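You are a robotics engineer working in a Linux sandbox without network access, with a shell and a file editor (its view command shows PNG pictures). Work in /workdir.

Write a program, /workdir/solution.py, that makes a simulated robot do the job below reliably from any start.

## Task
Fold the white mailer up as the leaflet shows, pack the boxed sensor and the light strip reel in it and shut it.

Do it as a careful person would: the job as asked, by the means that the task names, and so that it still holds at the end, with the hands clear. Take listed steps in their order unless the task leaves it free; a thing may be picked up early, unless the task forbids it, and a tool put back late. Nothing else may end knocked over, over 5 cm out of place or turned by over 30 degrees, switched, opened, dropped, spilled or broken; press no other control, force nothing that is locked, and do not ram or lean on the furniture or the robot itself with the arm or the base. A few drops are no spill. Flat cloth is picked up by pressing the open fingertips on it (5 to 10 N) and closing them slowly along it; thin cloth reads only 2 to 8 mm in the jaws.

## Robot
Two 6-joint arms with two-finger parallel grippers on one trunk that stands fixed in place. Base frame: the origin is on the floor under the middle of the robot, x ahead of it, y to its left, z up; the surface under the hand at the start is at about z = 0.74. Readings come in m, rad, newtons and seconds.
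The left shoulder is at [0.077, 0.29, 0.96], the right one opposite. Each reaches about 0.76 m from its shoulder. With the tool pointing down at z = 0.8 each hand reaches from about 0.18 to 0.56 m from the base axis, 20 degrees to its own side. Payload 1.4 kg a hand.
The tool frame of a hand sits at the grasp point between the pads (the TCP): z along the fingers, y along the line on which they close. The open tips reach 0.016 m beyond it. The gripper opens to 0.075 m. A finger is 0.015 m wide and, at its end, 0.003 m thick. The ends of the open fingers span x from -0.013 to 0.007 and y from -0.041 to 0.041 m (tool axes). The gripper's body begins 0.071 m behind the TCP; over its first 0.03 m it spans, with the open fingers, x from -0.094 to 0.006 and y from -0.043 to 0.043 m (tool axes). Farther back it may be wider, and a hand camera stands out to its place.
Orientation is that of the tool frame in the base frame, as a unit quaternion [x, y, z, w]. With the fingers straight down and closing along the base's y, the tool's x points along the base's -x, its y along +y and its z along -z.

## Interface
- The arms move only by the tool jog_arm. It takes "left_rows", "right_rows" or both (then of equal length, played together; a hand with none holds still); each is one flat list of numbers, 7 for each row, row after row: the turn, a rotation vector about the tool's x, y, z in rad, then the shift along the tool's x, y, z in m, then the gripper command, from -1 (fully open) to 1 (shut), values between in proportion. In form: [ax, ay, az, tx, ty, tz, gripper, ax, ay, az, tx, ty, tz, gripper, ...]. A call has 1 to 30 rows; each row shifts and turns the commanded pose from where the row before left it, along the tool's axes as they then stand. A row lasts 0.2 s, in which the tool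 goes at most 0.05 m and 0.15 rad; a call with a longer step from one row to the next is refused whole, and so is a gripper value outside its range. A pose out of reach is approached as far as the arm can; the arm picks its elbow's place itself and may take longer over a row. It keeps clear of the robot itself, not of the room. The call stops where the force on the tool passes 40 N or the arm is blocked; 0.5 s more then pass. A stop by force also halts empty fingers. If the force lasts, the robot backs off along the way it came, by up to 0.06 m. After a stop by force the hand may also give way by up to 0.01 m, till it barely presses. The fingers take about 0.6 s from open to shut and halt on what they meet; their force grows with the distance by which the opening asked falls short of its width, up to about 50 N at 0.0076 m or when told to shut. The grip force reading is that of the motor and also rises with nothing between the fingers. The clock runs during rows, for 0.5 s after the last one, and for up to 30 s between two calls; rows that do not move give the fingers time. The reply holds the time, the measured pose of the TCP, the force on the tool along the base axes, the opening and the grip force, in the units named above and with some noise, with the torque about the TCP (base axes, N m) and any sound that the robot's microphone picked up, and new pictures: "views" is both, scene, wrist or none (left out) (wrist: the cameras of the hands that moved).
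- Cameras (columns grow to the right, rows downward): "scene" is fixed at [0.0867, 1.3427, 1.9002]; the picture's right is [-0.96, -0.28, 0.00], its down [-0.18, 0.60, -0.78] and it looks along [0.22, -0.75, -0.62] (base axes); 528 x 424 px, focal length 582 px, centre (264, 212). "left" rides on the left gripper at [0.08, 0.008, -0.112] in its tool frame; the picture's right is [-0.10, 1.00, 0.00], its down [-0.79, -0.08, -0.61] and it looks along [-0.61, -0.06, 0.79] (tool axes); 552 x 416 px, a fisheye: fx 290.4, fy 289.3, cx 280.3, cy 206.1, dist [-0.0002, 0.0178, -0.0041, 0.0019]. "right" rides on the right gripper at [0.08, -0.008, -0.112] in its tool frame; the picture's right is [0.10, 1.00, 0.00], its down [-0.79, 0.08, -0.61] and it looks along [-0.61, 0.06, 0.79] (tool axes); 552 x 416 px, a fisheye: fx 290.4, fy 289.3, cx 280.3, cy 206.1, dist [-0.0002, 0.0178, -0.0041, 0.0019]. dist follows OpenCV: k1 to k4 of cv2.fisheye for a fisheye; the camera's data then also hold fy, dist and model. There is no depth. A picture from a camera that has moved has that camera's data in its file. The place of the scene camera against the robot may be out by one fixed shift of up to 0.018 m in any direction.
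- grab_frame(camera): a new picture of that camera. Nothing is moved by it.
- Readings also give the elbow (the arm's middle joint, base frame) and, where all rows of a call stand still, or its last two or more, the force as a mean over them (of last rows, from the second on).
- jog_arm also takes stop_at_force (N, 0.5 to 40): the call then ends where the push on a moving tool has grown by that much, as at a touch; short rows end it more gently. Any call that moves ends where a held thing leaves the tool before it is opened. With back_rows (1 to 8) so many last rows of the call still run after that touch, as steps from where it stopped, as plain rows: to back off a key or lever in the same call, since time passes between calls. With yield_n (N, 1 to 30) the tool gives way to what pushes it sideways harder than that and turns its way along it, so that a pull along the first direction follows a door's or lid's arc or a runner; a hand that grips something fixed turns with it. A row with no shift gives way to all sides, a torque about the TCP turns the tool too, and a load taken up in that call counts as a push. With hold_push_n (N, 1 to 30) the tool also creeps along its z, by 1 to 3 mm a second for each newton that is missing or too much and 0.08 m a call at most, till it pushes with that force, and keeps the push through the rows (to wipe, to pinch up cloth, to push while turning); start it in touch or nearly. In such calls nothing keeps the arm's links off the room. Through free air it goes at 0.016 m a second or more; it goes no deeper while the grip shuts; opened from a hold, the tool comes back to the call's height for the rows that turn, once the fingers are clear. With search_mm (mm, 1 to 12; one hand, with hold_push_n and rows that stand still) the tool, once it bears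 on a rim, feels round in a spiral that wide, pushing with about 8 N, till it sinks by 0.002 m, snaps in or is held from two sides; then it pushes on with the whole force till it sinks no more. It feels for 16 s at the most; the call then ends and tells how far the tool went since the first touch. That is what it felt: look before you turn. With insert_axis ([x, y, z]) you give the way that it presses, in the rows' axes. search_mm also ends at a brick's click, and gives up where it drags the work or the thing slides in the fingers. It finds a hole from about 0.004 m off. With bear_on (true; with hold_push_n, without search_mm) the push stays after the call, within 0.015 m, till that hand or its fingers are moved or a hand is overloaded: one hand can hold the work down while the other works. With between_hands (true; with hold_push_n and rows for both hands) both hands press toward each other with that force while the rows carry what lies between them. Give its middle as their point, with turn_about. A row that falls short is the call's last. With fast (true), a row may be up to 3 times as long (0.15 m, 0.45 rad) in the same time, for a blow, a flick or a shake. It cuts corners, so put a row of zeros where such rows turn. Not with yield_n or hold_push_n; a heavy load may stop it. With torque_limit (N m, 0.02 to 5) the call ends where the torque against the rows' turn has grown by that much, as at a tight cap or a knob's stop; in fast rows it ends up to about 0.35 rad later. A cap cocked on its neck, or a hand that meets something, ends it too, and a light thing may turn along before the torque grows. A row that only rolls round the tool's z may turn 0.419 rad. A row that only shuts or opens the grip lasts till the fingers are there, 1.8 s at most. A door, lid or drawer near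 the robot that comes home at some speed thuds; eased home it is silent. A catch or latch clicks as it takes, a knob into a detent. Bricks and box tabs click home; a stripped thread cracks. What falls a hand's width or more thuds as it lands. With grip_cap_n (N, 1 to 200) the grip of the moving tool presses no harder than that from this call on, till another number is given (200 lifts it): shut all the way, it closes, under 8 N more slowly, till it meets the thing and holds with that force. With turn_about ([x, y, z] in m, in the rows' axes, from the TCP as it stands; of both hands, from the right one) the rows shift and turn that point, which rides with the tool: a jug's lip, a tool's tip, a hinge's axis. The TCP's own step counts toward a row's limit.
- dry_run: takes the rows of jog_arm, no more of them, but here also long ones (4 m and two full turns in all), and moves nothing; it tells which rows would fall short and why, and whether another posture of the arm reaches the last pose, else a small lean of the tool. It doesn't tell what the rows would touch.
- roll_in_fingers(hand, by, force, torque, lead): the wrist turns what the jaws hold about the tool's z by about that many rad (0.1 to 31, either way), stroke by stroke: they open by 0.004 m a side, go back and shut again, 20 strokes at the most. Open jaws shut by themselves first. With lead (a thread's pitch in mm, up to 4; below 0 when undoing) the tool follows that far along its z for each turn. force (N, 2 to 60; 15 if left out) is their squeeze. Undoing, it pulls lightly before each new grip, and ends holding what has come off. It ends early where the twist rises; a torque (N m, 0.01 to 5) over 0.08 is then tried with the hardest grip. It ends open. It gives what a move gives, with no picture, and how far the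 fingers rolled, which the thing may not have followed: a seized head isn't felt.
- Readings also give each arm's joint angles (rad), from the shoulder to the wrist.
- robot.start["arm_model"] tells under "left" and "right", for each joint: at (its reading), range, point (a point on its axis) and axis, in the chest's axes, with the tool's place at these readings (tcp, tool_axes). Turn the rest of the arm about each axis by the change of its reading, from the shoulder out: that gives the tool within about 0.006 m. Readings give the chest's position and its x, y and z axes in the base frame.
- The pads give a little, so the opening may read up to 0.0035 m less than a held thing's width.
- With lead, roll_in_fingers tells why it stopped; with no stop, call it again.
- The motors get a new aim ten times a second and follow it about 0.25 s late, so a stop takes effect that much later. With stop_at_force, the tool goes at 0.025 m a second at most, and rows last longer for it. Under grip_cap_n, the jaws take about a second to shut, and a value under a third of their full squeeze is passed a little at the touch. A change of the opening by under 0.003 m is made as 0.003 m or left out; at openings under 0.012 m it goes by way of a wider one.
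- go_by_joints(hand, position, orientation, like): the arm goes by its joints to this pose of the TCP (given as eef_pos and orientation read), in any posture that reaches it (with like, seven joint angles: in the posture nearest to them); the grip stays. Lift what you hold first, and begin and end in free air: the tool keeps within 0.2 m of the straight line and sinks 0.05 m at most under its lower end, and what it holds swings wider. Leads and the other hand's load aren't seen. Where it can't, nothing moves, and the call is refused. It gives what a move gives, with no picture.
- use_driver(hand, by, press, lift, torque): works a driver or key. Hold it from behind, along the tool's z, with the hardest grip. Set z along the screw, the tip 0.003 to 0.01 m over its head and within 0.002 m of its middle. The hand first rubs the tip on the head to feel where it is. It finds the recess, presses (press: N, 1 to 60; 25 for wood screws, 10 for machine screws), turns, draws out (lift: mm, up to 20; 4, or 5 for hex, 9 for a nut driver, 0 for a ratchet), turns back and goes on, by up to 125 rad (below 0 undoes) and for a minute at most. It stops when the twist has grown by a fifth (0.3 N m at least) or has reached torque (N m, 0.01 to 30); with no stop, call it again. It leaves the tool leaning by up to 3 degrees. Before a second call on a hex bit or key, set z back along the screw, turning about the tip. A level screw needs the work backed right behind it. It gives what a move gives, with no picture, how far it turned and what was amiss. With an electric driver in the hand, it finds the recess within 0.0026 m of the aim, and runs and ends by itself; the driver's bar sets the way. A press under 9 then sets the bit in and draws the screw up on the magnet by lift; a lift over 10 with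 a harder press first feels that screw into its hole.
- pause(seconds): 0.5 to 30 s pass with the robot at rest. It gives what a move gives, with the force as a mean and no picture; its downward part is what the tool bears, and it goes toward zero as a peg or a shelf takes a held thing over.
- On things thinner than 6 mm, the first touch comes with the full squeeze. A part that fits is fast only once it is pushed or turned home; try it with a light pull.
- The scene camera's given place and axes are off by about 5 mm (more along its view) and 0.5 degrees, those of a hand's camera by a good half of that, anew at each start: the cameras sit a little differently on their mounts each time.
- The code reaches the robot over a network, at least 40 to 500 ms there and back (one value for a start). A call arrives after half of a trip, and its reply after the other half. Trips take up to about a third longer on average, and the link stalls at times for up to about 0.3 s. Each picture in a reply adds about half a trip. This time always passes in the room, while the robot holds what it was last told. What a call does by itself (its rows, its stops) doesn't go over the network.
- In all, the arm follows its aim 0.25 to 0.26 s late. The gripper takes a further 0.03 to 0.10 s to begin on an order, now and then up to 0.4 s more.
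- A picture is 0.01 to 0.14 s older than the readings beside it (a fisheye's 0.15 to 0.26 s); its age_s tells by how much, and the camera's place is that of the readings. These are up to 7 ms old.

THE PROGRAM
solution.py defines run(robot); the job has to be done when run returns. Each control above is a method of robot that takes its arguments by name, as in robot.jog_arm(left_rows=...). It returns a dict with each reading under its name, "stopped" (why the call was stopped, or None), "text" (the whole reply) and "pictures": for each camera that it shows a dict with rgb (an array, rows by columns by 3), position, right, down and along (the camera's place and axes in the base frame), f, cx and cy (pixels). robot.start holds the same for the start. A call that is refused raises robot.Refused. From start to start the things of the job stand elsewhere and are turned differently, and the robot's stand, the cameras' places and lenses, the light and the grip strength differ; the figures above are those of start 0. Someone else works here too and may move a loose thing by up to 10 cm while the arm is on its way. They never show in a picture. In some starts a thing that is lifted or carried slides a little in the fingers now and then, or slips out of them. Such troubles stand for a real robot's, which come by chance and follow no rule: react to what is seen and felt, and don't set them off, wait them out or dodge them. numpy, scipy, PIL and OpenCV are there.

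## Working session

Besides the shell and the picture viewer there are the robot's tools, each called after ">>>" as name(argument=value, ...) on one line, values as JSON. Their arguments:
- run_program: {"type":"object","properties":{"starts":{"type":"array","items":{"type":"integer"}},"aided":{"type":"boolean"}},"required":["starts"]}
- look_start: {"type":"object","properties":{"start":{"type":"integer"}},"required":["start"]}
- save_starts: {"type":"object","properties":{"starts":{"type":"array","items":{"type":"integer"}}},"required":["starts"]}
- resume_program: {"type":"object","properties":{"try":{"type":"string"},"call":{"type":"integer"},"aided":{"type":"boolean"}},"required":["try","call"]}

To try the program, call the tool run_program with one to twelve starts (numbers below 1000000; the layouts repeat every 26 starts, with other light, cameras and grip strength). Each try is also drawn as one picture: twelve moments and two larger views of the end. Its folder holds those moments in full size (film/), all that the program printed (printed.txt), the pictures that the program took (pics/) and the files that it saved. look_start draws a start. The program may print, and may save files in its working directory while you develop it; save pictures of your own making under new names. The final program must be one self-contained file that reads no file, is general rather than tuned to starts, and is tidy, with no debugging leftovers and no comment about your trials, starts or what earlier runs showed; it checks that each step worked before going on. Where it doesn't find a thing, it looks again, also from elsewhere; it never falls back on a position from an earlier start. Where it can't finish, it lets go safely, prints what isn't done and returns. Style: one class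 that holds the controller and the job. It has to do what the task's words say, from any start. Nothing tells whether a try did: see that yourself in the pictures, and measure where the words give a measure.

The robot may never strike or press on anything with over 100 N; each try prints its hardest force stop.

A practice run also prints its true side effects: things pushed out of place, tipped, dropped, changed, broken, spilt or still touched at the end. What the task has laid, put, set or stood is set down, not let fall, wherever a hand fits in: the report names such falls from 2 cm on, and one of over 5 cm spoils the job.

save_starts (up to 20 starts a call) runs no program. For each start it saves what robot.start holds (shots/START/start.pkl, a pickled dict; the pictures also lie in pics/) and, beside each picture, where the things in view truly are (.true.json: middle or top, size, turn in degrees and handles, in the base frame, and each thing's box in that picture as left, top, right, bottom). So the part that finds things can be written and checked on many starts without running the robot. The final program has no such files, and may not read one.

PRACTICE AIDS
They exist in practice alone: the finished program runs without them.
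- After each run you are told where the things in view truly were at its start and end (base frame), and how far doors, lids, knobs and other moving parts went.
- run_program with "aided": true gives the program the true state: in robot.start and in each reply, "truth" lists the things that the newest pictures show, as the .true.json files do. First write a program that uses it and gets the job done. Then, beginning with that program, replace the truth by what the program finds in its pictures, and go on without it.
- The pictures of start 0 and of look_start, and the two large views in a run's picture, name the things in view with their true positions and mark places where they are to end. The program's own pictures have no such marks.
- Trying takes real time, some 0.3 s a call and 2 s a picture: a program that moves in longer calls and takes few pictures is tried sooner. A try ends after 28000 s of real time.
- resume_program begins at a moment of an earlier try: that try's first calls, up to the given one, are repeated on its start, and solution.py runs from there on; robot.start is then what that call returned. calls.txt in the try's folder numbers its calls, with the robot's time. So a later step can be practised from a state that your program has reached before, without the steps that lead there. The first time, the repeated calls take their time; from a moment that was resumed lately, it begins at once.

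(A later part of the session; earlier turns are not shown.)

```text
start 262: the program ran to its end; ended at 1042 s after 707 calls; force stops 0; side effects: none; picture: runs/115_start262/film.png
truly, at the start (base frame, m): white mailer middle [0.456, 0.116, 0.741], turned -137.0 degrees; boxed sensor middle [0.46, 0.468, 0.749], turned 9.0 degrees; white mailer inside top [0.459, 0.113, 0.743], turned -137.0 degrees; light strip reel middle [0.37, -0.217, 0.748], turned -121.0 degrees; white mailer right inner wall middle [0.315, -0.017, 0.741], turned to 0.0 degrees (shut 90.0, open 0.0); white mailer right wall top middle [0.34, 0.007, 0.741], turned to 0.0 degrees (shut 90.0, open 0.0); white mailer right outer wall middle [0.365, 0.03, 0.741], turned to -0.0 degrees (shut 90.0, open 0.0); white mailer right front ear middle [0.313, 0.1, 0.741], turned to -0.0 degrees (shut 90.0, open 0.0); white mailer front wall middle [0.396, 0.18, 0.741], turned to 0.0 degrees (shut 90.0, open 0.0); white mailer right back ear middle [0.432, -0.026, 0.741], turned to 0.0 degrees (shut 90.0, open 0.0); white mailer left front ear middle [0.48, 0.258, 0.741], turned to -0.0 degrees (shut 90.0, open 0.0); white mailer right lid wing middle [0.5, -0.083, 0.741], turned to 0.0 degrees (shut 90.0, open 0.0); white mailer left outer wall middle [0.547, 0.202, 0.741], turned to -0.0 degrees (shut 90.0, open 0.0); white mailer back wall middle [0.517, 0.052, 0.741], turned to -0.0 degrees (shut 90.0, open 0.0); white mailer left wall top middle [0.572, 0.226, 0.741], turned to 0.0 degrees (shut 90.0, open 0.0); white mailer left inner wall middle [0.597, 0.25, 0.741], turned to 0.0 degrees (shut 90.0, open 0.0)
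truly, at the end (base frame, m): white mailer left wall top middle [0.399, 0.087, 0.805], turned to 79.3 degrees (shut 90.0, open 0.0); white mailer right wall top middle [0.405, -0.093, 0.805], turned to 80.1 degrees (shut 90.0, open 0.0); white mailer left outer wall middle [0.399, 0.091, 0.773], turned to 89.7 degrees (shut 90.0, open 0.0); white mailer right outer wall middle [0.405, -0.096, 0.773], turned to 89.6 degrees (shut 90.0, open 0.0); white mailer left inner wall middle [0.399, 0.084, 0.775], turned to 99.9 degrees (shut 90.0, open 0.0); white mailer left lid wing middle [0.401, 0.077, 0.779], turned to 94.8 degrees (shut 90.0, open 0.0); white mailer right inner wall middle [0.405, -0.089, 0.775], turned to 99.2 degrees (shut 90.0, open 0.0); white mailer lid middle [0.402, -0.003, 0.802], turned to 91.2 degrees (shut 90.0, open 0.0); white mailer front wall middle [0.345, -0.005, 0.773], turned to 89.2 degrees (shut 90.0, open 0.0); white mailer tuck flap middle [0.348, -0.004, 0.772], turned to 88.4 degrees (shut 90.0, open 0.0); white mailer back wall middle [0.458, -0.001, 0.773], turned to 91.2 degrees (shut 90.0, open 0.0)
truly, parts that move: white mailer right inner wall turns from 90 (shut) to 0 (open) degrees: 0 at the start, 0 to 107.5 on the way, 99.2 at the end; white mailer right wall top turns from 90 (shut) to 0 (open) degrees: 0 at the start, -0.1 to 95.4 on the way, 80.1 at the end; white mailer right outer wall turns from 90 (shut) to 0 (open) degrees: -0 at the start, -0.1 to 90.4 on the way, 89.6 at the end; white mailer right front ear turns from 90 (shut) to 0 (open) degrees: -0 at the start, -78.4 to 156.5 on the way, 89.5 at the end; white mailer front wall turns from 90 (shut) to 0 (open) degrees: 0 at the start, 0 to 161.2 on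 the way, 89.2 at the end; white mailer right back ear turns from 90 (shut) to 0 (open) degrees: 0 at the start, -5.2 to 137 on the way, 89.5 at the end; white mailer left front ear turns from 90 (shut) to 0 (open) degrees: -0 at the start, -78.4 to 156.8 on the way, 89.5 at the end; white mailer right lid wing turns from 90 (shut) to 0 (open) degrees: 0 at the start, 0 to 172 on the way, 94.9 at the end
DONE | looks failed 0

start 264: the program ran to its end; ended at 1071 s after 711 calls; force stops 0; side effects: none; picture: runs/115_start264/film.png
truly, at the start (base frame, m): white mailer middle [0.518, 0.034, 0.741], turned 135.0 degrees; boxed sensor middle [0.489, 0.388, 0.749], turned 149.0 degrees; white mailer inside top [0.515, 0.031, 0.743], turned 135.0 degrees; light strip reel middle [0.567, -0.333, 0.748], turned 26.0 degrees; white mailer right inner wall middle [0.381, 0.171, 0.741], turned to 0.0 degrees (shut 90.0, open 0.0); white mailer right wall top middle [0.405, 0.147, 0.741], turned to 0.0 degrees (shut 90.0, open 0.0); white mailer right back ear middle [0.375, 0.054, 0.741], turned to 0.0 degrees (shut 90.0, open 0.0); white mailer right outer wall middle [0.429, 0.122, 0.741], turned to -0.0 degrees (shut 90.0, open 0.0); white mailer right lid wing middle [0.32, -0.015, 0.741], turned to 0.0 degrees (shut 90.0, open 0.0); white mailer right front ear middle [0.498, 0.176, 0.741], turned to -0.0 degrees (shut 90.0, open 0.0); white mailer back wall middle [0.455, -0.028, 0.741], turned to -0.0 degrees (shut 90.0, open 0.0); white mailer lid middle [0.394, -0.089, 0.741], turned to -0.0 degrees (shut 90.0, open 0.0); white mailer front wall middle [0.58, 0.096, 0.741], turned to 0.0 degrees (shut 90.0, open 0.0); white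 mailer tuck flap middle [0.336, -0.148, 0.741], turned to -0.0 degrees (shut 90.0, open 0.0); white mailer left lid wing middle [0.468, -0.164, 0.741], turned to 0.0 degrees (shut 90.0, open 0.0); white mailer left back ear middle [0.538, -0.109, 0.741], turned to 0.0 degrees (shut 90.0, open 0.0)
truly, at the end (base frame, m): white mailer left wall top middle [0.393, 0.101, 0.805], turned to 79.4 degrees (shut 90.0, open 0.0); white mailer right wall top middle [0.351, -0.074, 0.805], turned to 80.8 degrees (shut 90.0, open 0.0); white mailer left outer wall middle [0.394, 0.105, 0.773], turned to 89.7 degrees (shut 90.0, open 0.0); white mailer left inner wall middle [0.392, 0.098, 0.775], turned to 99.9 degrees (shut 90.0, open 0.0); white mailer left lid wing middle [0.391, 0.091, 0.779], turned to 95.6 degrees (shut 90.0, open 0.0); white mailer right outer wall middle [0.35, -0.077, 0.773], turned to 89.6 degrees (shut 90.0, open 0.0); white mailer right inner wall middle [0.351, -0.07, 0.775], turned to 98.5 degrees (shut 90.0, open 0.0); white mailer right lid wing middle [0.354, -0.064, 0.779], turned to 95.2 degrees (shut 90.0, open 0.0); white mailer front wall middle [0.316, 0.027, 0.773], turned to 89.2 degrees (shut 90.0, open 0.0); white mailer tuck flap middle [0.319, 0.026, 0.772], turned to 88.4 degrees (shut 90.0, open 0.0); white mailer lid middle [0.372, 0.014, 0.802], turned to 91.2 degrees (shut 90.0, open 0.0); white mailer back wall middle [0.426, 0.001, 0.773], turned to 91.2 degrees (shut 90.0, open 0.0)
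truly, parts that move: white mailer right inner wall turns from 90 (shut) to 0 (open) degrees: 0 at the start, 0 to 111.7 on the way, 98.5 at the end; white mailer right wall top turns from 90 (shut) to 0 (open) degrees: 0 at the start, -0.1 to 98.8 on the way, 80.8 at the end; white mailer right back ear turns from 90 (shut) to 0 (open) degrees: 0 at the start, -5.7 to 141.2 on the way, 89.5 at the end; white mailer right outer wall turns from 90 (shut) to 0 (open) degrees: -0 at the start, -0.1 to 90.5 on the way, 89.6 at the end; white mailer right lid wing turns from 90 (shut) to 0 (open) degrees: 0 at the start, 0 to 172 on the way, 95.2 at the end; white mailer right front ear turns from 90 (shut) to 0 (open) degrees: -0 at the start, -77.8 to 156.8 on the way, 89.5 at the end; white mailer back wall turns from 90 (shut) to 0 (open) degrees: -0 at the start, -0 to 91.2 on the way, 91.2 at the end; white mailer lid turns from 90 (shut) to 0 (open) degrees: -0 at the start, -30.7 to 91.2 on the way, 91.2 at the end
DONE | looks failed 1

start 266: the program ran to its end; ended at 393 s after 265 calls; force stops 0; side effects: kit mailer lid is still touched; picture: runs/115_start266/film.png
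truly, at the start (base frame, m): white mailer middle [0.462, -0.036, 0.741], turned -114.0 degrees; boxed sensor middle [0.568, 0.343, 0.749], turned -140.0 degrees; white mailer inside top [0.466, -0.038, 0.743], turned -114.0 degrees; light strip reel middle [0.471, -0.476, 0.748], turned -149.0 degrees; white mailer right inner wall middle [0.383, -0.213, 0.741], turned to 0.0 degrees (shut 90.0, open 0.0); white mailer right wall top middle [0.397, -0.182, 0.741], turned to 0.0 degrees (shut 90.0, open 0.0)
truly, at the end (base frame, m): white mailer middle [0.394, -0.001, 0.742], turned -85.0 degrees; boxed sensor middle [0.568, 0.343, 0.749], turned -140.0 degrees; white mailer inside top [0.398, 0.0, 0.743], turned -85.0 degrees; light strip reel middle [0.471, -0.476, 0.748], turned -149.0 degrees; white mailer left lid wing middle [0.558, 0.12, 0.742], turned to 0.2 degrees (shut 90.0, open 0.0); white mailer left back ear middle [0.469, 0.122, 0.742], turned to 0.1 degrees (shut 90.0, open 0.0); white mailer lid middle [0.567, 0.016, 0.741], turned to 0.0 degrees (shut 90.0, open 0.0); white mailer back wall middle [0.481, 0.007, 0.742], turned to -0.0 degrees (shut 90.0, open 0.0); white mailer tuck flap middle [0.65, 0.023, 0.742], turned to 0.1 degrees (shut 90.0, open 0.0); white mailer left outer wall middle [0.382, 0.124, 0.742], turned to 0.0 degrees (shut 90.0, open 0.0); white mailer left wall top middle [0.379, 0.158, 0.742], turned to 1.1 degrees (shut 90.0, open 0.0); white mailer left inner wall middle [0.376, 0.191, 0.751], turned to 17.1 degrees (shut 90.0, open 0.0); white mailer right lid wing middle [0.578, -0.089, 0.742], turned to 0.0 degrees (shut 90.0, open 0.0); white mailer right front ear middle [0.332, -0.116, 0.772], turned to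 -40.3 degrees (shut 90.0, open 0.0); white mailer right back ear middle [0.491, -0.107, 0.742], turned to 0.0 degrees (shut 90.0, open 0.0); white mailer left front ear middle [0.312, 0.101, 0.772], turned to -40.3 degrees (shut 90.0, open 0.0)
truly, parts that move: white mailer right inner wall turns from 90 (shut) to 0 (open) degrees: 0 at the start, 0 to 48.1 on the way, 19.1 at the end; white mailer right wall top turns from 90 (shut) to 0 (open) degrees: 0 at the start, -0.1 to 6.5 on the way, 1.1 at the end; white mailer right front ear turns from 90 (shut) to 0 (open) degrees: -0 at the start, -76.9 to 53.7 on the way, -40.3 at the end; white mailer right outer wall turns from 90 (shut) to 0 (open) degrees: -0 at the start, -0.1 to 0.2 on the way, -0 at the end; white mailer left front ear turns from 90 (shut) to 0 (open) degrees: -0 at the start, -76.9 to -0 on the way, -40.3 at the end; white mailer front wall turns from 90 (shut) to 0 (open) degrees: 0 at the start, 0 to 160.8 on the way, 91.1 at the end; white mailer right back ear turns from 90 (shut) to 0 (open) degrees: 0 at the start, 0 to 0 on the way, 0 at the end; white mailer left outer wall turns from 90 (shut) to 0 (open) degrees: -0 at the start, -0.1 to 0.8 on the way, 0 at the end
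UNFINISHED a hand was stopped on its way | looks failed 0

start 268: the program ran to its end; ended at 1053 s after 747 calls; force stops 0; side effects: none; picture: runs/115_start268/film.png
truly, at the start (base frame, m): white mailer middle [0.467, 0.102, 0.741], turned -159.0 degrees; boxed sensor middle [0.415, 0.385, 0.749], turned 99.0 degrees; white mailer inside top [0.468, 0.099, 0.743], turned -159.0 degrees; light strip reel middle [0.306, -0.226, 0.748], turned -51.0 degrees; white mailer right inner wall middle [0.286, 0.032, 0.741], turned to 0.0 degrees (shut 90.0, open 0.0); white mailer right wall top middle [0.318, 0.045, 0.741], turned to 0.0 degrees (shut 90.0, open 0.0); white mailer right back ear middle [0.391, -0.02, 0.741], turned to 0.0 degrees (shut 90.0, open 0.0); white mailer right outer wall middle [0.35, 0.057, 0.741], turned to -0.0 degrees (shut 90.0, open 0.0); white mailer right front ear middle [0.329, 0.142, 0.741], turned to -0.0 degrees (shut 90.0, open 0.0); white mailer right lid wing middle [0.432, -0.099, 0.741], turned to 0.0 degrees (shut 90.0, open 0.0); white mailer front wall middle [0.435, 0.184, 0.741], turned to 0.0 degrees (shut 90.0, open 0.0); white mailer back wall middle [0.499, 0.02, 0.741], turned to -0.0 degrees (shut 90.0, open 0.0); white mailer lid middle [0.53, -0.06, 0.741], turned to -0.0 degrees (shut 90.0, open 0.0); white mailer left front ear middle [0.543, 0.225, 0.741], turned to -0.0 degrees (shut 90.0, open 0.0); white mailer tuck flap middle [0.56, -0.137, 0.741], turned to -0.0 degrees (shut 90.0, open 0.0); white mailer left outer wall middle [0.584, 0.147, 0.741], turned to -0.0 degrees (shut 90.0, open 0.0)
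truly, at the end (base frame, m): white mailer left wall top middle [0.417, 0.131, 0.805], turned to 79.8 degrees (shut 90.0, open 0.0); white mailer left outer wall middle [0.418, 0.134, 0.773], turned to 89.6 degrees (shut 90.0, open 0.0); white mailer left inner wall middle [0.416, 0.127, 0.775], turned to 99.4 degrees (shut 90.0, open 0.0); white mailer left lid wing middle [0.414, 0.121, 0.779], turned to 94.9 degrees (shut 90.0, open 0.0); white mailer right wall top middle [0.354, -0.039, 0.805], turned to 80.2 degrees (shut 90.0, open 0.0); white mailer front wall middle [0.332, 0.066, 0.773], turned to 89.2 degrees (shut 90.0, open 0.0); white mailer tuck flap middle [0.335, 0.065, 0.772], turned to 88.5 degrees (shut 90.0, open 0.0); white mailer lid middle [0.386, 0.046, 0.802], turned to 91.1 degrees (shut 90.0, open 0.0); white mailer right outer wall middle [0.353, -0.042, 0.773], turned to 89.6 degrees (shut 90.0, open 0.0); white mailer right inner wall middle [0.356, -0.035, 0.775], turned to 99.0 degrees (shut 90.0, open 0.0); white mailer back wall middle [0.438, 0.027, 0.773], turned to 91.2 degrees (shut 90.0, open 0.0)
truly, parts that move: white mailer right inner wall turns from 90 (shut) to 0 (open) degrees: 0 at the start, 0 to 108.7 on the way, 99 at the end; white mailer right wall top turns from 90 (shut) to 0 (open) degrees: 0 at the start, -1 to 98.1 on the way, 80.2 at the end; white mailer right back ear turns from 90 (shut) to 0 (open) degrees: 0 at the start, -6.1 to 144.7 on the way, 89.5 at the end; white mailer right outer wall turns from 90 (shut) to 0 (open) degrees: -0 at the start, -0.5 to 90.4 on the way, 89.6 at the end; white mailer right front ear turns from 90 (shut) to 0 (open) degrees: -0 at the start, -77.9 to 156.6 on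 the way, 89.5 at the end; white mailer right lid wing turns from 90 (shut) to 0 (open) degrees: 0 at the start, 0 to 172 on the way, 95.5 at the end; white mailer front wall turns from 90 (shut) to 0 (open) degrees: 0 at the start, 0 to 161.1 on the way, 89.2 at the end; white mailer back wall turns from 90 (shut) to 0 (open) degrees: -0 at the start, -0 to 91.2 on the way, 91.2 at the end
DONE | looks failed 0

start 270: the program ran to its end; ended at 1130 s after 762 calls; force stops 1, the hardest at 40 N; side effects: none; picture: runs/115_start270/film.png
truly, at the start (base frame, m): white mailer middle [0.336, -0.157, 0.741], turned -66.0 degrees; boxed sensor middle [0.484, 0.18, 0.749], turned 110.0 degrees; white mailer inside top [0.339, -0.156, 0.743], turned -66.0 degrees; light strip reel middle [0.245, -0.411, 0.748], turned -173.0 degrees; white mailer right wall top middle [0.4, -0.303, 0.741], turned to 0.0 degrees (shut 90.0, open 0.0); white mailer right inner wall middle [0.414, -0.335, 0.741], turned to 0.0 degrees (shut 90.0, open 0.0); white mailer right outer wall middle [0.386, -0.271, 0.741], turned to -0.0 degrees (shut 90.0, open 0.0); white mailer right front ear middle [0.303, -0.297, 0.741], turned to -0.0 degrees (shut 90.0, open 0.0); white mailer right back ear middle [0.461, -0.227, 0.741], turned to 0.0 degrees (shut 90.0, open 0.0); white mailer front wall middle [0.255, -0.193, 0.741], turned to 0.0 degrees (shut 90.0, open 0.0); white mailer back wall middle [0.416, -0.122, 0.741], turned to -0.0 degrees (shut 90.0, open 0.0); white mailer right lid wing middle [0.538, -0.183, 0.741], turned to 0.0 degrees (shut 90.0, open 0.0); white mailer lid middle [0.495, -0.087, 0.741], turned to -0.0 degrees (shut 90.0,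 open 0.0); white mailer left front ear middle [0.21, -0.087, 0.741], turned to -0.0 degrees (shut 90.0, open 0.0); white mailer left outer wall middle [0.285, -0.043, 0.741], turned to -0.0 degrees (shut 90.0, open 0.0); white mailer left back ear middle [0.368, -0.017, 0.741], turned to 0.0 degrees (shut 90.0, open 0.0)
truly, at the end (base frame, m): white mailer left wall top middle [0.383, 0.088, 0.805], turned to 80.0 degrees (shut 90.0, open 0.0); white mailer right wall top middle [0.379, -0.092, 0.805], turned to 79.5 degrees (shut 90.0, open 0.0); white mailer left outer wall middle [0.383, 0.092, 0.773], turned to 89.6 degrees (shut 90.0, open 0.0); white mailer left inner wall middle [0.383, 0.085, 0.775], turned to 99.3 degrees (shut 90.0, open 0.0); white mailer left lid wing middle [0.383, 0.078, 0.779], turned to 95.3 degrees (shut 90.0, open 0.0); white mailer right outer wall middle [0.379, -0.095, 0.773], turned to 89.7 degrees (shut 90.0, open 0.0); white mailer right inner wall middle [0.38, -0.088, 0.775], turned to 99.7 degrees (shut 90.0, open 0.0); white mailer lid middle [0.381, -0.002, 0.802], turned to 91.2 degrees (shut 90.0, open 0.0); white mailer front wall middle [0.324, -0.001, 0.773], turned to 89.2 degrees (shut 90.0, open 0.0); white mailer back wall middle [0.437, -0.003, 0.773], turned to 91.2 degrees (shut 90.0, open 0.0)
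truly, parts that move: white mailer right wall top turns from 90 (shut) to 0 (open) degrees: 0 at the start, -0.7 to 94.3 on the way, 79.5 at the end; white mailer right inner wall turns from 90 (shut) to 0 (open) degrees: 0 at the start, 0 to 112.1 on the way, 99.7 at the end; white mailer right outer wall turns from 90 (shut) to 0 (open) degrees: -0 at the start, -0.1 to 90.4 on the way, 89.7 at the end; white mailer right front ear turns from 90 (shut) to 0 (open) degrees: -0 at the start, -76.5 to 157.5 on the way, 89.5 at the end; white mailer right back ear turns from 90 (shut) to 0 (open) degrees: 0 at the start, -6.7 to 135.6 on the way, 89.5 at the end; white mailer front wall turns from 90 (shut) to 0 (open) degrees: 0 at the start, 0 to 160.6 on the way, 89.2 at the end; white mailer back wall turns from 90 (shut) to 0 (open) degrees: -0 at the start, -0 to 91.2 on the way, 91.2 at the end; white mailer right lid wing turns from 90 (shut) to 0 (open) degrees: 0 at the start, 0 to 172 on the way, 95.4 at the end
DONE | looks failed 0

start 273: the program ran to its end; ended at 745 s after 454 calls; force stops 0; side effects: none; picture: runs/115_start273/film.png
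truly, at the start (base frame, m): white mailer middle [0.484, -0.093, 0.741], turned -102.0 degrees; boxed sensor middle [0.55, 0.281, 0.749], turned 129.0 degrees; white mailer inside top [0.488, -0.094, 0.743], turned -102.0 degrees; light strip reel middle [0.523, -0.411, 0.748], turned 25.0 degrees; white mailer left front ear middle [0.423, 0.038, 0.741], turned to -0.0 degrees (shut 90.0, open 0.0); white mailer front wall middle [0.398, -0.075, 0.741], turned to 0.0 degrees (shut 90.0, open 0.0); white mailer left wall top middle [0.517, 0.064, 0.741], turned to 0.0 degrees (shut 90.0, open 0.0); white mailer left outer wall middle [0.51, 0.029, 0.741], turned to -0.0 degrees (shut 90.0, open 0.0); white mailer left inner wall middle [0.525, 0.097, 0.741], turned to 0.0 degrees (shut 90.0, open 0.0); white mailer right front ear middle [0.376, -0.187, 0.741], turned to -0.0 degrees (shut 90.0, open 0.0); white mailer left back ear middle [0.593, 0.002, 0.741], turned to 0.0 degrees (shut 90.0, open 0.0); white mailer right inner wall middle [0.444, -0.283, 0.741], turned to 0.0 degrees (shut 90.0, open 0.0); white mailer back wall middle [0.57, -0.111, 0.741], turned to -0.0 degrees (shut 90.0, open 0.0); white mailer right outer wall middle [0.458, -0.215, 0.741], turned to -0.0 degrees (shut 90.0, open 0.0); white mailer right wall top middle [0.451, -0.249, 0.741], turned to 0.0 degrees (shut 90.0, open 0.0); white mailer left lid wing middle [0.677, -0.026, 0.741], turned to 0.0 degrees (shut 90.0, open 0.0)
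truly, at the end (base frame, m): white mailer middle [0.318, -0.147, 0.796], turned -46.0 degrees; boxed sensor middle [0.51, 0.376, 0.749], turned -179.0 degrees; white mailer inside top [0.32, -0.145, 0.793], turned -46.0 degrees; light strip reel middle [0.523, -0.411, 0.748], turned 25.0 degrees; white mailer front wall middle [0.33, -0.136, 0.861], turned to 85.8 degrees (shut 90.0, open 0.0); white mailer right front ear middle [0.398, -0.197, 0.837], turned to 85.7 degrees (shut 90.0, open 0.0); white mailer left front ear middle [0.271, -0.064, 0.837], turned to 85.4 degrees (shut 90.0, open 0.0); white mailer right inner wall middle [0.437, -0.176, 0.813], turned to 70.6 degrees (shut 90.0, open 0.0); white mailer right outer wall middle [0.414, -0.211, 0.802], turned to 52.4 degrees (shut 90.0, open 0.0); white mailer right wall top middle [0.447, -0.206, 0.809], turned to 35.1 degrees (shut 90.0, open 0.0); white mailer right back ear middle [0.416, -0.185, 0.766], turned to 77.6 degrees (shut 90.0, open 0.0); white mailer left outer wall middle [0.232, -0.056, 0.796], turned to 1.1 degrees (shut 90.0, open 0.0); white mailer back wall middle [0.351, -0.115, 0.742], turned to 76.0 degrees (shut 90.0, open 0.0); white mailer left back ear middle [0.282, -0.046, 0.765], turned to 71.8 degrees (shut 90.0, open 0.0); white mailer left wall top middle [0.209, -0.03, 0.797], turned to 1.4 degrees (shut 90.0, open 0.0); white mailer lid middle [0.413, -0.056, 0.742], turned to -0.0 degrees (shut 90.0, open 0.0)
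truly, parts that move: white mailer left front ear turns from 90 (shut) to 0 (open) degrees: -0 at the start, -77.2 to 156.2 on the way, 85.4 at the end; white mailer front wall turns from 90 (shut) to 0 (open) degrees: 0 at the start, 0 to 160.8 on the way, 85.8 at the end; white mailer left wall top turns from 90 (shut) to 0 (open) degrees: 0 at the start, -0.1 to 7.4 on the way, 1.4 at the end; white mailer left outer wall turns from 90 (shut) to 0 (open) degrees: -0 at the start, -0.1 to 1.1 on the way, 1.1 at the end; white mailer left inner wall turns from 90 (shut) to 0 (open) degrees: 0 at the start, 0 to 44.3 on the way, 19.3 at the end; white mailer right front ear turns from 90 (shut) to 0 (open) degrees: -0 at the start, -77.2 to 156 on the way, 85.7 at the end; white mailer left back ear turns from 90 (shut) to 0 (open) degrees: 0 at the start, -6.3 to 140.4 on the way, 71.8 at the end; white mailer right inner wall turns from 90 (shut) to 0 (open) degrees: 0 at the start, 0 to 129.5 on the way, 70.6 at the end
UNFINISHED the mailer is not to be seen as it should be | looks failed 11

start 274: the program ran to its end; ended at 1151 s after 709 calls; force stops 0; side effects: none; picture: runs/115_start274/film.png
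truly, at the start (base frame, m): white mailer middle [0.396, 0.051, 0.741], turned -131.0 degrees; boxed sensor middle [0.324, 0.305, 0.749], turned -61.0 degrees; white mailer inside top [0.399, 0.048, 0.743], turned -131.0 degrees; light strip reel middle [0.36, -0.313, 0.748], turned -136.0 degrees; white mailer front wall middle [0.33, 0.108, 0.741], turned to 0.0 degrees (shut 90.0, open 0.0); white mailer right inner wall middle [0.268, -0.096, 0.741], turned to 0.0 degrees (shut 90.0, open 0.0); white mailer right wall top middle [0.29, -0.07, 0.741], turned to 0.0 degrees (shut 90.0, open 0.0); white mailer right outer wall middle [0.313, -0.044, 0.741], turned to -0.0 degrees (shut 90.0, open 0.0); white mailer left front ear middle [0.406, 0.194, 0.741], turned to -0.0 degrees (shut 90.0, open 0.0); white mailer right front ear middle [0.255, 0.021, 0.741], turned to -0.0 degrees (shut 90.0, open 0.0); white mailer right back ear middle [0.385, -0.093, 0.741], turned to 0.0 degrees (shut 90.0, open 0.0); white mailer left outer wall middle [0.478, 0.145, 0.741], turned to -0.0 degrees (shut 90.0, open 0.0); white mailer left wall top middle [0.501, 0.171, 0.741], turned to 0.0 degrees (shut 90.0, open 0.0); white mailer right lid wing middle [0.458, -0.144, 0.741], turned to 0.0 degrees (shut 90.0, open 0.0); white mailer back wall middle [0.462, -0.007, 0.741], turned to -0.0 degrees (shut 90.0, open 0.0); white mailer left inner wall middle [0.523, 0.197, 0.741], turned to 0.0 degrees (shut 90.0, open 0.0)
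truly, at the end (base frame, m): white mailer right wall top middle [0.414, -0.085, 0.805], turned to 81.1 degrees (shut 90.0, open 0.0); white mailer left wall top middle [0.408, 0.095, 0.805], turned to 80.2 degrees (shut 90.0, open 0.0); white mailer right outer wall middle [0.414, -0.088, 0.773], turned to 89.6 degrees (shut 90.0, open 0.0); white mailer right inner wall middle [0.414, -0.081, 0.775], turned to 98.1 degrees (shut 90.0, open 0.0); white mailer left outer wall middle [0.408, 0.099, 0.773], turned to 89.6 degrees (shut 90.0, open 0.0); white mailer left inner wall middle [0.408, 0.092, 0.775], turned to 99.1 degrees (shut 90.0, open 0.0); white mailer left lid wing middle [0.409, 0.085, 0.779], turned to 95.4 degrees (shut 90.0, open 0.0); white mailer lid middle [0.411, 0.005, 0.802], turned to 91.2 degrees (shut 90.0, open 0.0); white mailer front wall middle [0.354, 0.003, 0.773], turned to 89.2 degrees (shut 90.0, open 0.0); white mailer back wall middle [0.467, 0.007, 0.773], turned to 91.2 degrees (shut 90.0, open 0.0)
truly, parts that move: white mailer front wall turns from 90 (shut) to 0 (open) degrees: 0 at the start, 0 to 160.5 on the way, 89.2 at the end; white mailer right inner wall turns from 90 (shut) to 0 (open) degrees: 0 at the start, 0 to 112.1 on the way, 98.1 at the end; white mailer right wall top turns from 90 (shut) to 0 (open) degrees: 0 at the start, -0.8 to 98.1 on the way, 81.1 at the end; white mailer right outer wall turns from 90 (shut) to 0 (open) degrees: -0 at the start, -0.1 to 90.4 on the way, 89.6 at the end; white mailer left front ear turns from 90 (shut) to 0 (open) degrees: -0 at the start, -76.1 to 155.5 on the way, 89.5 at the end; white mailer right front ear turns from 90 (shut) to 0 (open) degrees: -0 at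 the start, -76.1 to 156.6 on the way, 89.5 at the end; white mailer right back ear turns from 90 (shut) to 0 (open) degrees: 0 at the start, -5.8 to 141.7 on the way, 89.5 at the end; white mailer left outer wall turns from 90 (shut) to 0 (open) degrees: -0 at the start, -0.1 to 90.4 on the way, 89.6 at the end
DONE | looks failed 0

start 276: the program ran to its end; ended at 969 s after 673 calls; force stops 0; side effects: none; picture: runs/115_start276/film.png
truly, at the start (base frame, m): white mailer middle [0.419, -0.039, 0.741], turned -60.0 degrees; boxed sensor middle [0.337, 0.268, 0.749], turned -75.0 degrees; white mailer inside top [0.422, -0.037, 0.743], turned -60.0 degrees; light strip reel middle [0.392, -0.277, 0.748], turned 128.0 degrees; white mailer right front ear middle [0.4, -0.182, 0.741], turned to -0.0 degrees (shut 90.0, open 0.0); white mailer front wall middle [0.343, -0.083, 0.741], turned to 0.0 degrees (shut 90.0, open 0.0); white mailer right outer wall middle [0.481, -0.148, 0.741], turned to -0.0 degrees (shut 90.0, open 0.0); white mailer left inner wall middle [0.323, 0.129, 0.741], turned to 0.0 degrees (shut 90.0, open 0.0); white mailer right wall top middle [0.498, -0.178, 0.741], turned to 0.0 degrees (shut 90.0, open 0.0); white mailer left wall top middle [0.34, 0.099, 0.741], turned to 0.0 degrees (shut 90.0, open 0.0); white mailer left outer wall middle [0.357, 0.069, 0.741], turned to -0.0 degrees (shut 90.0, open 0.0); white mailer right inner wall middle [0.515, -0.208, 0.741], turned to 0.0 degrees (shut 90.0, open 0.0); white mailer left front ear middle [0.287, 0.018, 0.741], turned to -0.0 degrees (shut 90.0, open 0.0); white mailer left back ear middle [0.437, 0.103, 0.741], turned to 0.0 degrees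 (shut 90.0, open 0.0); white mailer right back ear middle [0.551, -0.096, 0.741], turned to 0.0 degrees (shut 90.0, open 0.0); white mailer back wall middle [0.495, 0.004, 0.741], turned to -0.0 degrees (shut 90.0, open 0.0)
truly, at the end (base frame, m): white mailer left wall top middle [0.396, 0.1, 0.805], turned to 78.5 degrees (shut 90.0, open 0.0); white mailer left outer wall middle [0.396, 0.103, 0.773], turned to 89.7 degrees (shut 90.0, open 0.0); white mailer left inner wall middle [0.396, 0.096, 0.775], turned to 100.7 degrees (shut 90.0, open 0.0); white mailer right wall top middle [0.402, -0.08, 0.805], turned to 80.9 degrees (shut 90.0, open 0.0); white mailer left lid wing middle [0.397, 0.089, 0.779], turned to 95.6 degrees (shut 90.0, open 0.0); white mailer right outer wall middle [0.402, -0.084, 0.773], turned to 89.6 degrees (shut 90.0, open 0.0); white mailer right inner wall middle [0.401, -0.077, 0.775], turned to 98.3 degrees (shut 90.0, open 0.0); white mailer lid middle [0.399, 0.01, 0.802], turned to 91.2 degrees (shut 90.0, open 0.0); white mailer front wall middle [0.342, 0.008, 0.773], turned to 89.2 degrees (shut 90.0, open 0.0); white mailer back wall middle [0.455, 0.011, 0.773], turned to 91.2 degrees (shut 90.0, open 0.0)
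truly, parts that move: white mailer right front ear turns from 90 (shut) to 0 (open) degrees: -0 at the start, -76.8 to 156.5 on the way, 89.5 at the end; white mailer front wall turns from 90 (shut) to 0 (open) degrees: 0 at the start, 0 to 160.7 on the way, 89.2 at the end; white mailer right outer wall turns from 90 (shut) to 0 (open) degrees: -0 at the start, -0.1 to 90.4 on the way, 89.6 at the end; white mailer left inner wall turns from 90 (shut) to 0 (open) degrees: 0 at the start, 0 to 107.4 on the way, 100.7 at the end; white mailer right wall top turns from 90 (shut) to 0 (open) degrees: 0 at the start, -1.4 to 98 on the way, 80.9 at the end; white mailer left wall top turns from 90 (shut) to 0 (open) degrees: 0 at the start, -0.1 to 98.7 on the way, 78.5 at the end; white mailer left outer wall turns from 90 (shut) to 0 (open) degrees: -0 at the start, -0.1 to 90.4 on the way, 89.7 at the end; white mailer right inner wall turns from 90 (shut) to 0 (open) degrees: 0 at the start, 0 to 107 on the way, 98.3 at the end
DONE | looks failed 0

start 278: the program ran to its end; ended at 1042 s after 690 calls; force stops 0; side effects: none; picture: runs/115_start278/film.png
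truly, at the start (base frame, m): white mailer middle [0.32, -0.019, 0.741], turned -116.0 degrees; boxed sensor middle [0.322, 0.382, 0.749], turned 148.0 degrees; white mailer inside top [0.323, -0.021, 0.743], turned -116.0 degrees; light strip reel middle [0.247, -0.312, 0.748], turned 42.0 degrees; white mailer right outer wall middle [0.266, -0.132, 0.741], turned to -0.0 degrees (shut 90.0, open 0.0); white mailer right back ear middle [0.348, -0.16, 0.741], turned to 0.0 degrees (shut 90.0, open 0.0); white mailer right wall top middle [0.251, -0.163, 0.741], turned to 0.0 degrees (shut 90.0, open 0.0); white mailer right inner wall middle [0.236, -0.194, 0.741], turned to 0.0 degrees (shut 90.0, open 0.0); white mailer back wall middle [0.399, -0.057, 0.741], turned to -0.0 degrees (shut 90.0, open 0.0); white mailer right front ear middle [0.192, -0.085, 0.741], turned to -0.0 degrees (shut 90.0, open 0.0); white mailer right lid wing middle [0.432, -0.19, 0.741], turned to 0.0 degrees (shut 90.0, open 0.0); white mailer front wall middle [0.241, 0.019, 0.741], turned to 0.0 degrees (shut 90.0, open 0.0); white mailer lid middle [0.477, -0.095, 0.741], turned to -0.0 degrees (shut 90.0, open 0.0); white mailer left front ear middle [0.291, 0.122, 0.741], turned to -0.0 degrees (shut 90.0, open 0.0); white mailer left outer wall middle [0.374, 0.094, 0.741], turned to -0.0 degrees (shut 90.0, open 0.0); white mailer left wall top middle [0.389, 0.125, 0.741], turned to 0.0 degrees (shut 90.0, open 0.0)
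truly, at the end (base frame, m): white mailer left wall top middle [0.414, 0.099, 0.805], turned to 79.8 degrees (shut 90.0, open 0.0); white mailer right wall top middle [0.414, -0.081, 0.805], turned to 80.3 degrees (shut 90.0, open 0.0); white mailer left outer wall middle [0.414, 0.102, 0.773], turned to 89.6 degrees (shut 90.0, open 0.0); white mailer left inner wall middle [0.414, 0.095, 0.775], turned to 99.4 degrees (shut 90.0, open 0.0); white mailer left lid wing middle [0.415, 0.089, 0.779], turned to 95.4 degrees (shut 90.0, open 0.0); white mailer right outer wall middle [0.414, -0.085, 0.773], turned to 89.6 degrees (shut 90.0, open 0.0); white mailer right inner wall middle [0.414, -0.078, 0.775], turned to 99.0 degrees (shut 90.0, open 0.0); white mailer lid middle [0.414, 0.009, 0.802], turned to 91.2 degrees (shut 90.0, open 0.0); white mailer front wall middle [0.357, 0.009, 0.773], turned to 89.2 degrees (shut 90.0, open 0.0); white mailer back wall middle [0.47, 0.009, 0.773], turned to 91.2 degrees (shut 90.0, open 0.0)
truly, parts that move: white mailer right outer wall turns from 90 (shut) to 0 (open) degrees: -0 at the start, -0.1 to 90.4 on the way, 89.6 at the end; white mailer right back ear turns from 90 (shut) to 0 (open) degrees: 0 at the start, -6 to 142.1 on the way, 89.5 at the end; white mailer right wall top turns from 90 (shut) to 0 (open) degrees: 0 at the start, -1.8 to 98.1 on the way, 80.3 at the end; white mailer right inner wall turns from 90 (shut) to 0 (open) degrees: 0 at the start, 0 to 111.4 on the way, 99 at the end; white mailer back wall turns from 90 (shut) to 0 (open) degrees: -0 at the start, -0 to 91.2 on the way, 91.2 at the end; white mailer right front ear turns from 90 (shut) to 0 (open) degrees: -0 at the start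, -76 to 156.6 on the way, 89.5 at the end; white mailer right lid wing turns from 90 (shut) to 0 (open) degrees: 0 at the start, -0.3 to 172 on the way, 95.5 at the end; white mailer front wall turns from 90 (shut) to 0 (open) degrees: 0 at the start, 0 to 160.5 on the way, 89.2 at the end
DONE | looks failed 0
```

```bash
cd /workdir && cat dev/lg.sh; echo ---266; dev/lg.sh 115_start266 'CK start_sides' zzzz | cut -c1-230 | head -70; echo; grep -n '!!' runs/115_start285/log.txt runs/115_start270/log.txt | grep -v 'heard' | cut -c1-260
```

```text
#!/bin/bash
# lg.sh RUN FROM TO
sed -n "/${2:-.}/,/${3:-ZZZZ}/p" /workdir/runs/$1/log.txt | sed 's/ [LR][ti]=[0-9]*(90)!//g' | cut -c1-${4:-150}
---266
== CK start_sides 121 176.0
   drag 1.23 1.0 [ 88 110   0] [   0 -190    0]
   expected [399.5  -1.2] 0.93
  #17 Llook Lfe~-41 | 402 -4 3.0 
  #18 Rlook  | 403 -3 3.1 
  #19 Rlook  | 402 -3 3.1 
   gap 70.9 [   0.3 -151.     2. ] 0.6 0.64
   gap 65.0 [   1.6 -148.5   -0.5] [-1.9 -1.8 23. ]
  #20 Rlook Ri~21 | 403 -3 2.8 
  #21 Llook  | 402 -3 3.0 
   gap 72.9 [  1.8 151.6   2. ] -0.45 0.7
   gap 64.7 [  1.8 147.3  -1.2] [-2.9  2.6 23.9]
  #22 Llook Li~18 | 402 -5 2.9 
== CK fold_back 171 256.5
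  #23 Llook  | 403 -6 3.1 
   gap 64.0 [163.6  78.5   2. ] -1.63 0.79
   gap 42.2 [170.5  67.9  -7.6] [ 1.1  0.8 21. ]
  #24 Llook  | 402 -7 3.7 
  #25 Llook  | 402 -7 3.7 
   !! 197 ['stopped in row 1 (left hand): the arm was blocked (hand on something outside); the commanded pose is now the measured one']
Looking again because a hand was stopped on its way.
  #26 Llook  | 398 -8 3.4 
  #27 Rlook  | 398 -7 3.4 
== CK fold_back 209 314.1
  #28 Llook  | 399 -8 3.4 
   gap 63.0 [162.1  78.9   2. ] -1.2 0.69
   gap 43.2 [168.7  68.9  -6.9] [ 2.   1.6 20.9]
  #29 Llook  | 394 -11 4.4 
  #30 Llook  | 394 -10 4.4 
   !! 240 ['stopped in row 1 (left hand): the arm was blocked (hand on something outside); the commanded pose is now the measured one']
Looking again because a hand was stopped on its way.
  #31 Llook  | 391 -10 3.9 
  #32 Rlook  | 392 -10 4.0 
== CK fold_back 252 378.7
  #33 Llook  | 392 -10 3.9 
   !! 262 ['stopped in row 1 (left hand): the arm was blocked (hand on something outside); the commanded pose is now the measured one']
  #36 peek  | 392 -10 3.9 
UNFINISHED a hand was stopped on its way

runs/115_start285/log.txt:21:   !! 94 ['stopped in row 1 (left hand): the force on the tool passed its limit at 41 N (the readings are from after the stop); the commanded pose is now the measured one']
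runs/115_start285/log.txt:102:   !! 471 ['stopped in row 1 (left hand): the held thing left the tool; the commanded pose is now the measured one']
runs/115_start285/log.txt:107:   !! 494 ['stopped in row 2 (left hand): the held thing left the tool; the commanded pose is now the measured one']
runs/115_start270/log.txt:28:   !! 129 ['stopped in row 1 (left hand): the force on the tool passed its limit at 40 N (the readings are from after the stop); the commanded pose is now the measured one']
runs/115_start270/log.txt:97:   !! 456 ['stopped in row 1 (right hand): the held thing left the tool; the commanded pose is now the measured one']
```

```bash
cd /workdir && echo ---273; dev/lg.sh 115_start273 'CK fold_side' zzzz | cut -c1-200 | head -70
```

```text
---273
== CK fold_side(-1) 346 574.1
   drag 1.13 1.0 [  0 137   0] [   0 -137    0]
   expected [408.6  -2.1] 1.06
  #38 Llook  | 410 -1 1.3 
  #39 Rlook  | 412 0 1.6 
  #40 Llook  | 412 -0 1.6 
   gap 2.2
  #41 Rlook B~87 Lbe~92 | 411 -0 4.9 
   back 87.41 38.0
  #42 Rlook  | 411 0 5.0 
   land 1.27 [-1.4 -0.4 10.2]
   hover [  -5.7 -233.7    0.6] [ 1.8 -1.6  0.1]
   peak
  #43 Rlook Ro~39 | 409 2 4.3 
== CK roll_side(-1) 388 638.5
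   bent [ 0.2 10.6  2.6]
   !! 403 ['stopped in row 1 (right hand): the held thing left the tool; the commanded pose is now the measured one']
   squeezed 9.5 [ -9.6 -88.6  16.5]
   leant 9.0 9.0 [ -6.7 -62.7  14.7] -1.35 0.0
   leant 13.0 9.5 [ -3.7 -53.7  17.2] -2.51 0.0
   leant 17.0 12.6 [ -4.6 -49.3  14.5] -5.51 0.0
   leant 21.0 16.8 [ -3.8 -50.5  13.9] -9.32 0.0
   leant 24.0 19.6 [ -3.4 -51.5  13.7] -11.94 0.0
   open 38.4 [ -6.  -79.5  19.9]
  #45 RLOOKFAIL Rbe~88 Ro~52 Rt~58 Ri~48 | 409 1 4.3 
  #46 RLOOKFAIL  | 409 1 4.3 
  #47 RLOOKFAIL  | 409 1 4.3 
  #48 RLOOKFAIL  | 409 1 4.3 
Looking again because the mailer is not to be seen as it should be.
  #49 LLOOKFAIL  | 409 1 4.3 
  #50 RLOOKFAIL  | 409 1 4.3 
  #51 LLOOKFAIL  | 409 1 4.3 
  #52 LLOOKFAIL  | 409 1 4.3 
  #53 LLOOKFAIL  | 409 1 4.3 
  #54 LLOOKFAIL  | 409 1 4.3 
  #55 LLOOKFAIL  | 409 1 4.3 
  #58 peek  | 409 1 4.3 
UNFINISHED the mailer is not to be seen as it should be
```

View /workdir/runs/115_start266/film.png

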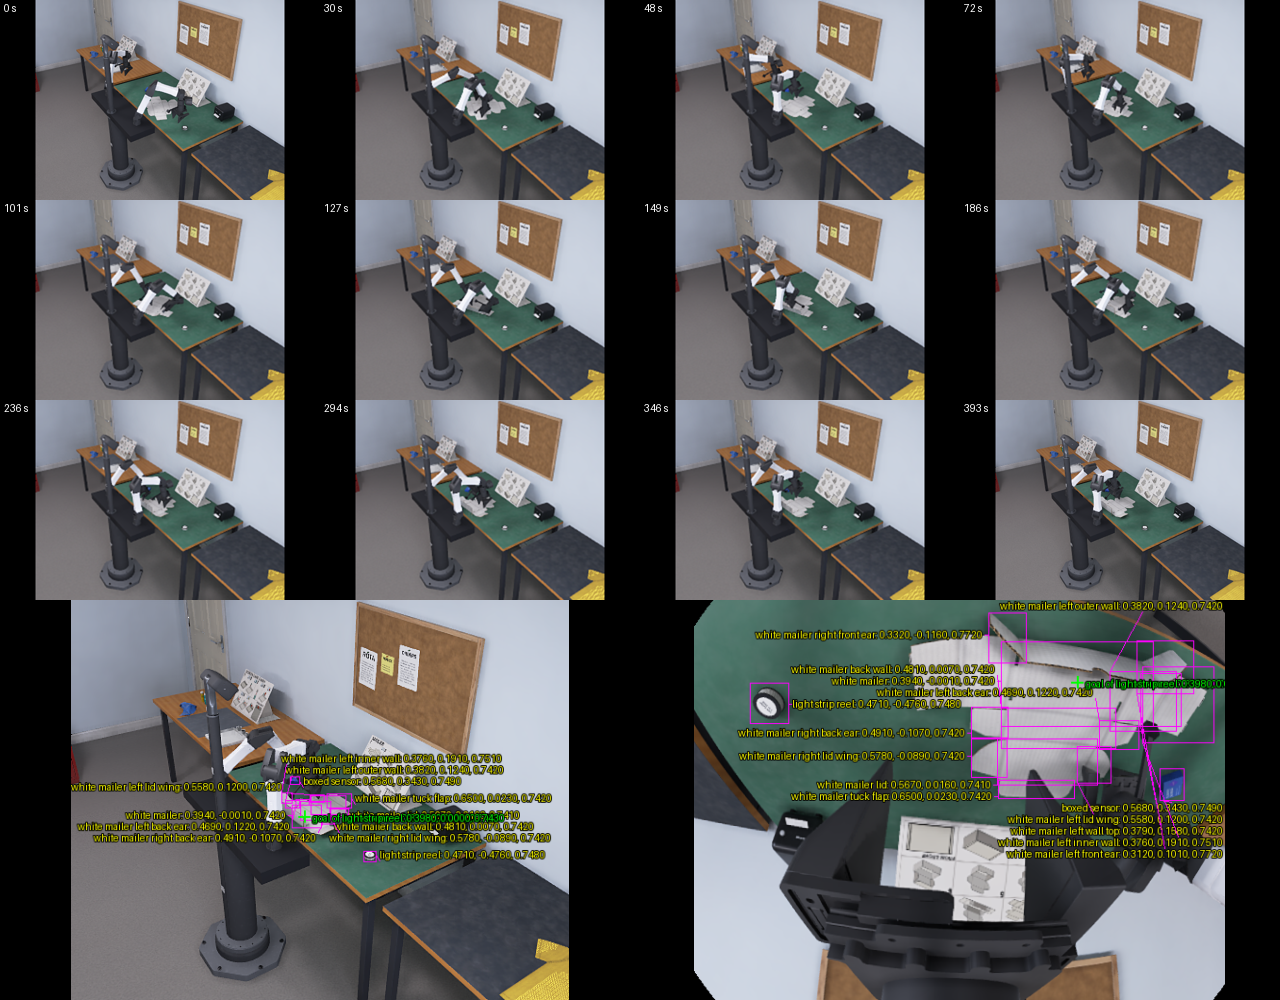

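```bash
cd /workdir && for r in runs/115_start*; do echo "$r: $(sed -n '/CK fold_back/,/land/p' $r/log.txt | grep -E 'gap|Lw~' | sed 's/|.*//' | tr -s ' ' | tr '\n' ';' | cut -c1-330)"; done; sed -n '172,200p' runs/115_start266/calls.txt | cut -c1-150; ls runs/115_start266
```

```text
runs/115_start260:  gap 58.1 [164.2 78.2 2. ] -1.2 0.77; gap 49.9 [169.3 78.5 -7.7] [ 2.5 2.9 20.1]; #28 Llook Lw~14 ;
runs/115_start262:  gap 64.6 [162.6 76.6 2. ] -0.69 0.67; gap 41.8 [168.9 64.8 -10.8] [-0.6 0.9 20.9]; gap 60.8 [166.3 77.9 2. ] -1.2 0.71; gap 50.2 [171. 77.4 -6.2] [ 0.7 3.5 21.1]; #30 Llook Lw~17 ;
runs/115_start264:  gap 64.0 [163.4 78.3 2. ] -1.2 0.79; gap 49.9 [168.4 78. -6.7] [ 2. 3. 20.6]; #28 Llook Lw~14 ;
runs/115_start266:  gap 64.0 [163.6 78.5 2. ] -1.63 0.79; gap 42.2 [170.5 67.9 -7.6] [ 1.1 0.8 21. ]; gap 63.0 [162.1 78.9 2. ] -1.2 0.69; gap 43.2 [168.7 68.9 -6.9] [ 2. 1.6 20.9];
runs/115_start268:  gap 62.2 [163.2 77.3 2. ] 0.6 0.65; gap 49.3 [168.1 80.7 -8.5] [ 3.5 1.9 21. ]; #30 Llook Lw~13 ;
runs/115_start270:  gap 62.8 [161.7 72.4 2. ] 0.59 0.68; gap 47.8 [166.8 76.3 -8.6] [ 3.1 2.3 21.7]; #37 Llook Lw~18 ;
runs/115_start273:  gap 63.6 [164.8 77.8 2. ] -1.2 0.86; gap 50.1 [170.2 79. -4. ] [ 1.4 1.9 21.8]; #26 Llook Lw~18 ;
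runs/115_start274:  gap 61.3 [166.3 78.3 2. ] 0.45 0.64; gap 49.4 [171.8 79.7 -5.3] [ 3.1 1.8 21.4]; #28 Llook Lw~18 ;
runs/115_start276:  gap 52.4 [166.4 82.3 2. ] 0.6 0.65; gap 48.7 [171. 79.1 -6. ] [ 0. 2.7 21.1]; #28 Llook Lw~17 ;
runs/115_start278:  gap 63.1 [165.5 71.5 2. ] 1.51 0.62; gap 49.2 [170.7 74.2 -9.3] [ 0.7 3.2 20. ]; #31 Llook Lw~16 ;
runs/115_start280:  gap 61.0 [164.3 76.8 2. ] -0.35 0.73; gap 49.7 [168.9 79.4 -6.1] [ 1.6 3. 20.7]; #26 Llook Lw~14 ;
runs/115_start285:  gap 61.8 [163.6 80. 2. ] -0.09 0.64; gap 50.2 [168.5 80.9 -6.4] [ 1.7 1.1 22. ]; #29 Llook Lw~17 ;
172 259.0 s jog_arm
173 260.4 s jog_arm
174 260.6 s grab_frame
175 261.9 s jog_arm
176 263.2 s jog_arm
177 264.4 s jog_arm
178 265.7 s jog_arm
179 266.9 s jog_arm
180 268.2 s jog_arm
181 269.0 s jog_arm
182 275.5 s jog_arm
183 279.0 s jog_arm
184 280.3 s jog_arm
185 283.1 s jog_arm
186 283.2 s grab_frame
187 285.0 s jog_arm
188 286.4 s jog_arm
189 287.7 s jog_arm
190 287.9 s grab_frame
191 289.5 s jog_arm
192 290.8 s jog_arm
193 292.0 s jog_arm
194 293.3 s jog_arm
195 294.5 s jog_arm
196 295.8 s jog_arm
197 297.2 s jog_arm
198 298.1 s jog_arm
199 299.3 s jog_arm
200 300.3 s jog_arm
calls.txt
film
film.png
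log.txt
pics
printed.txt
shots.pkl
solution.py
```

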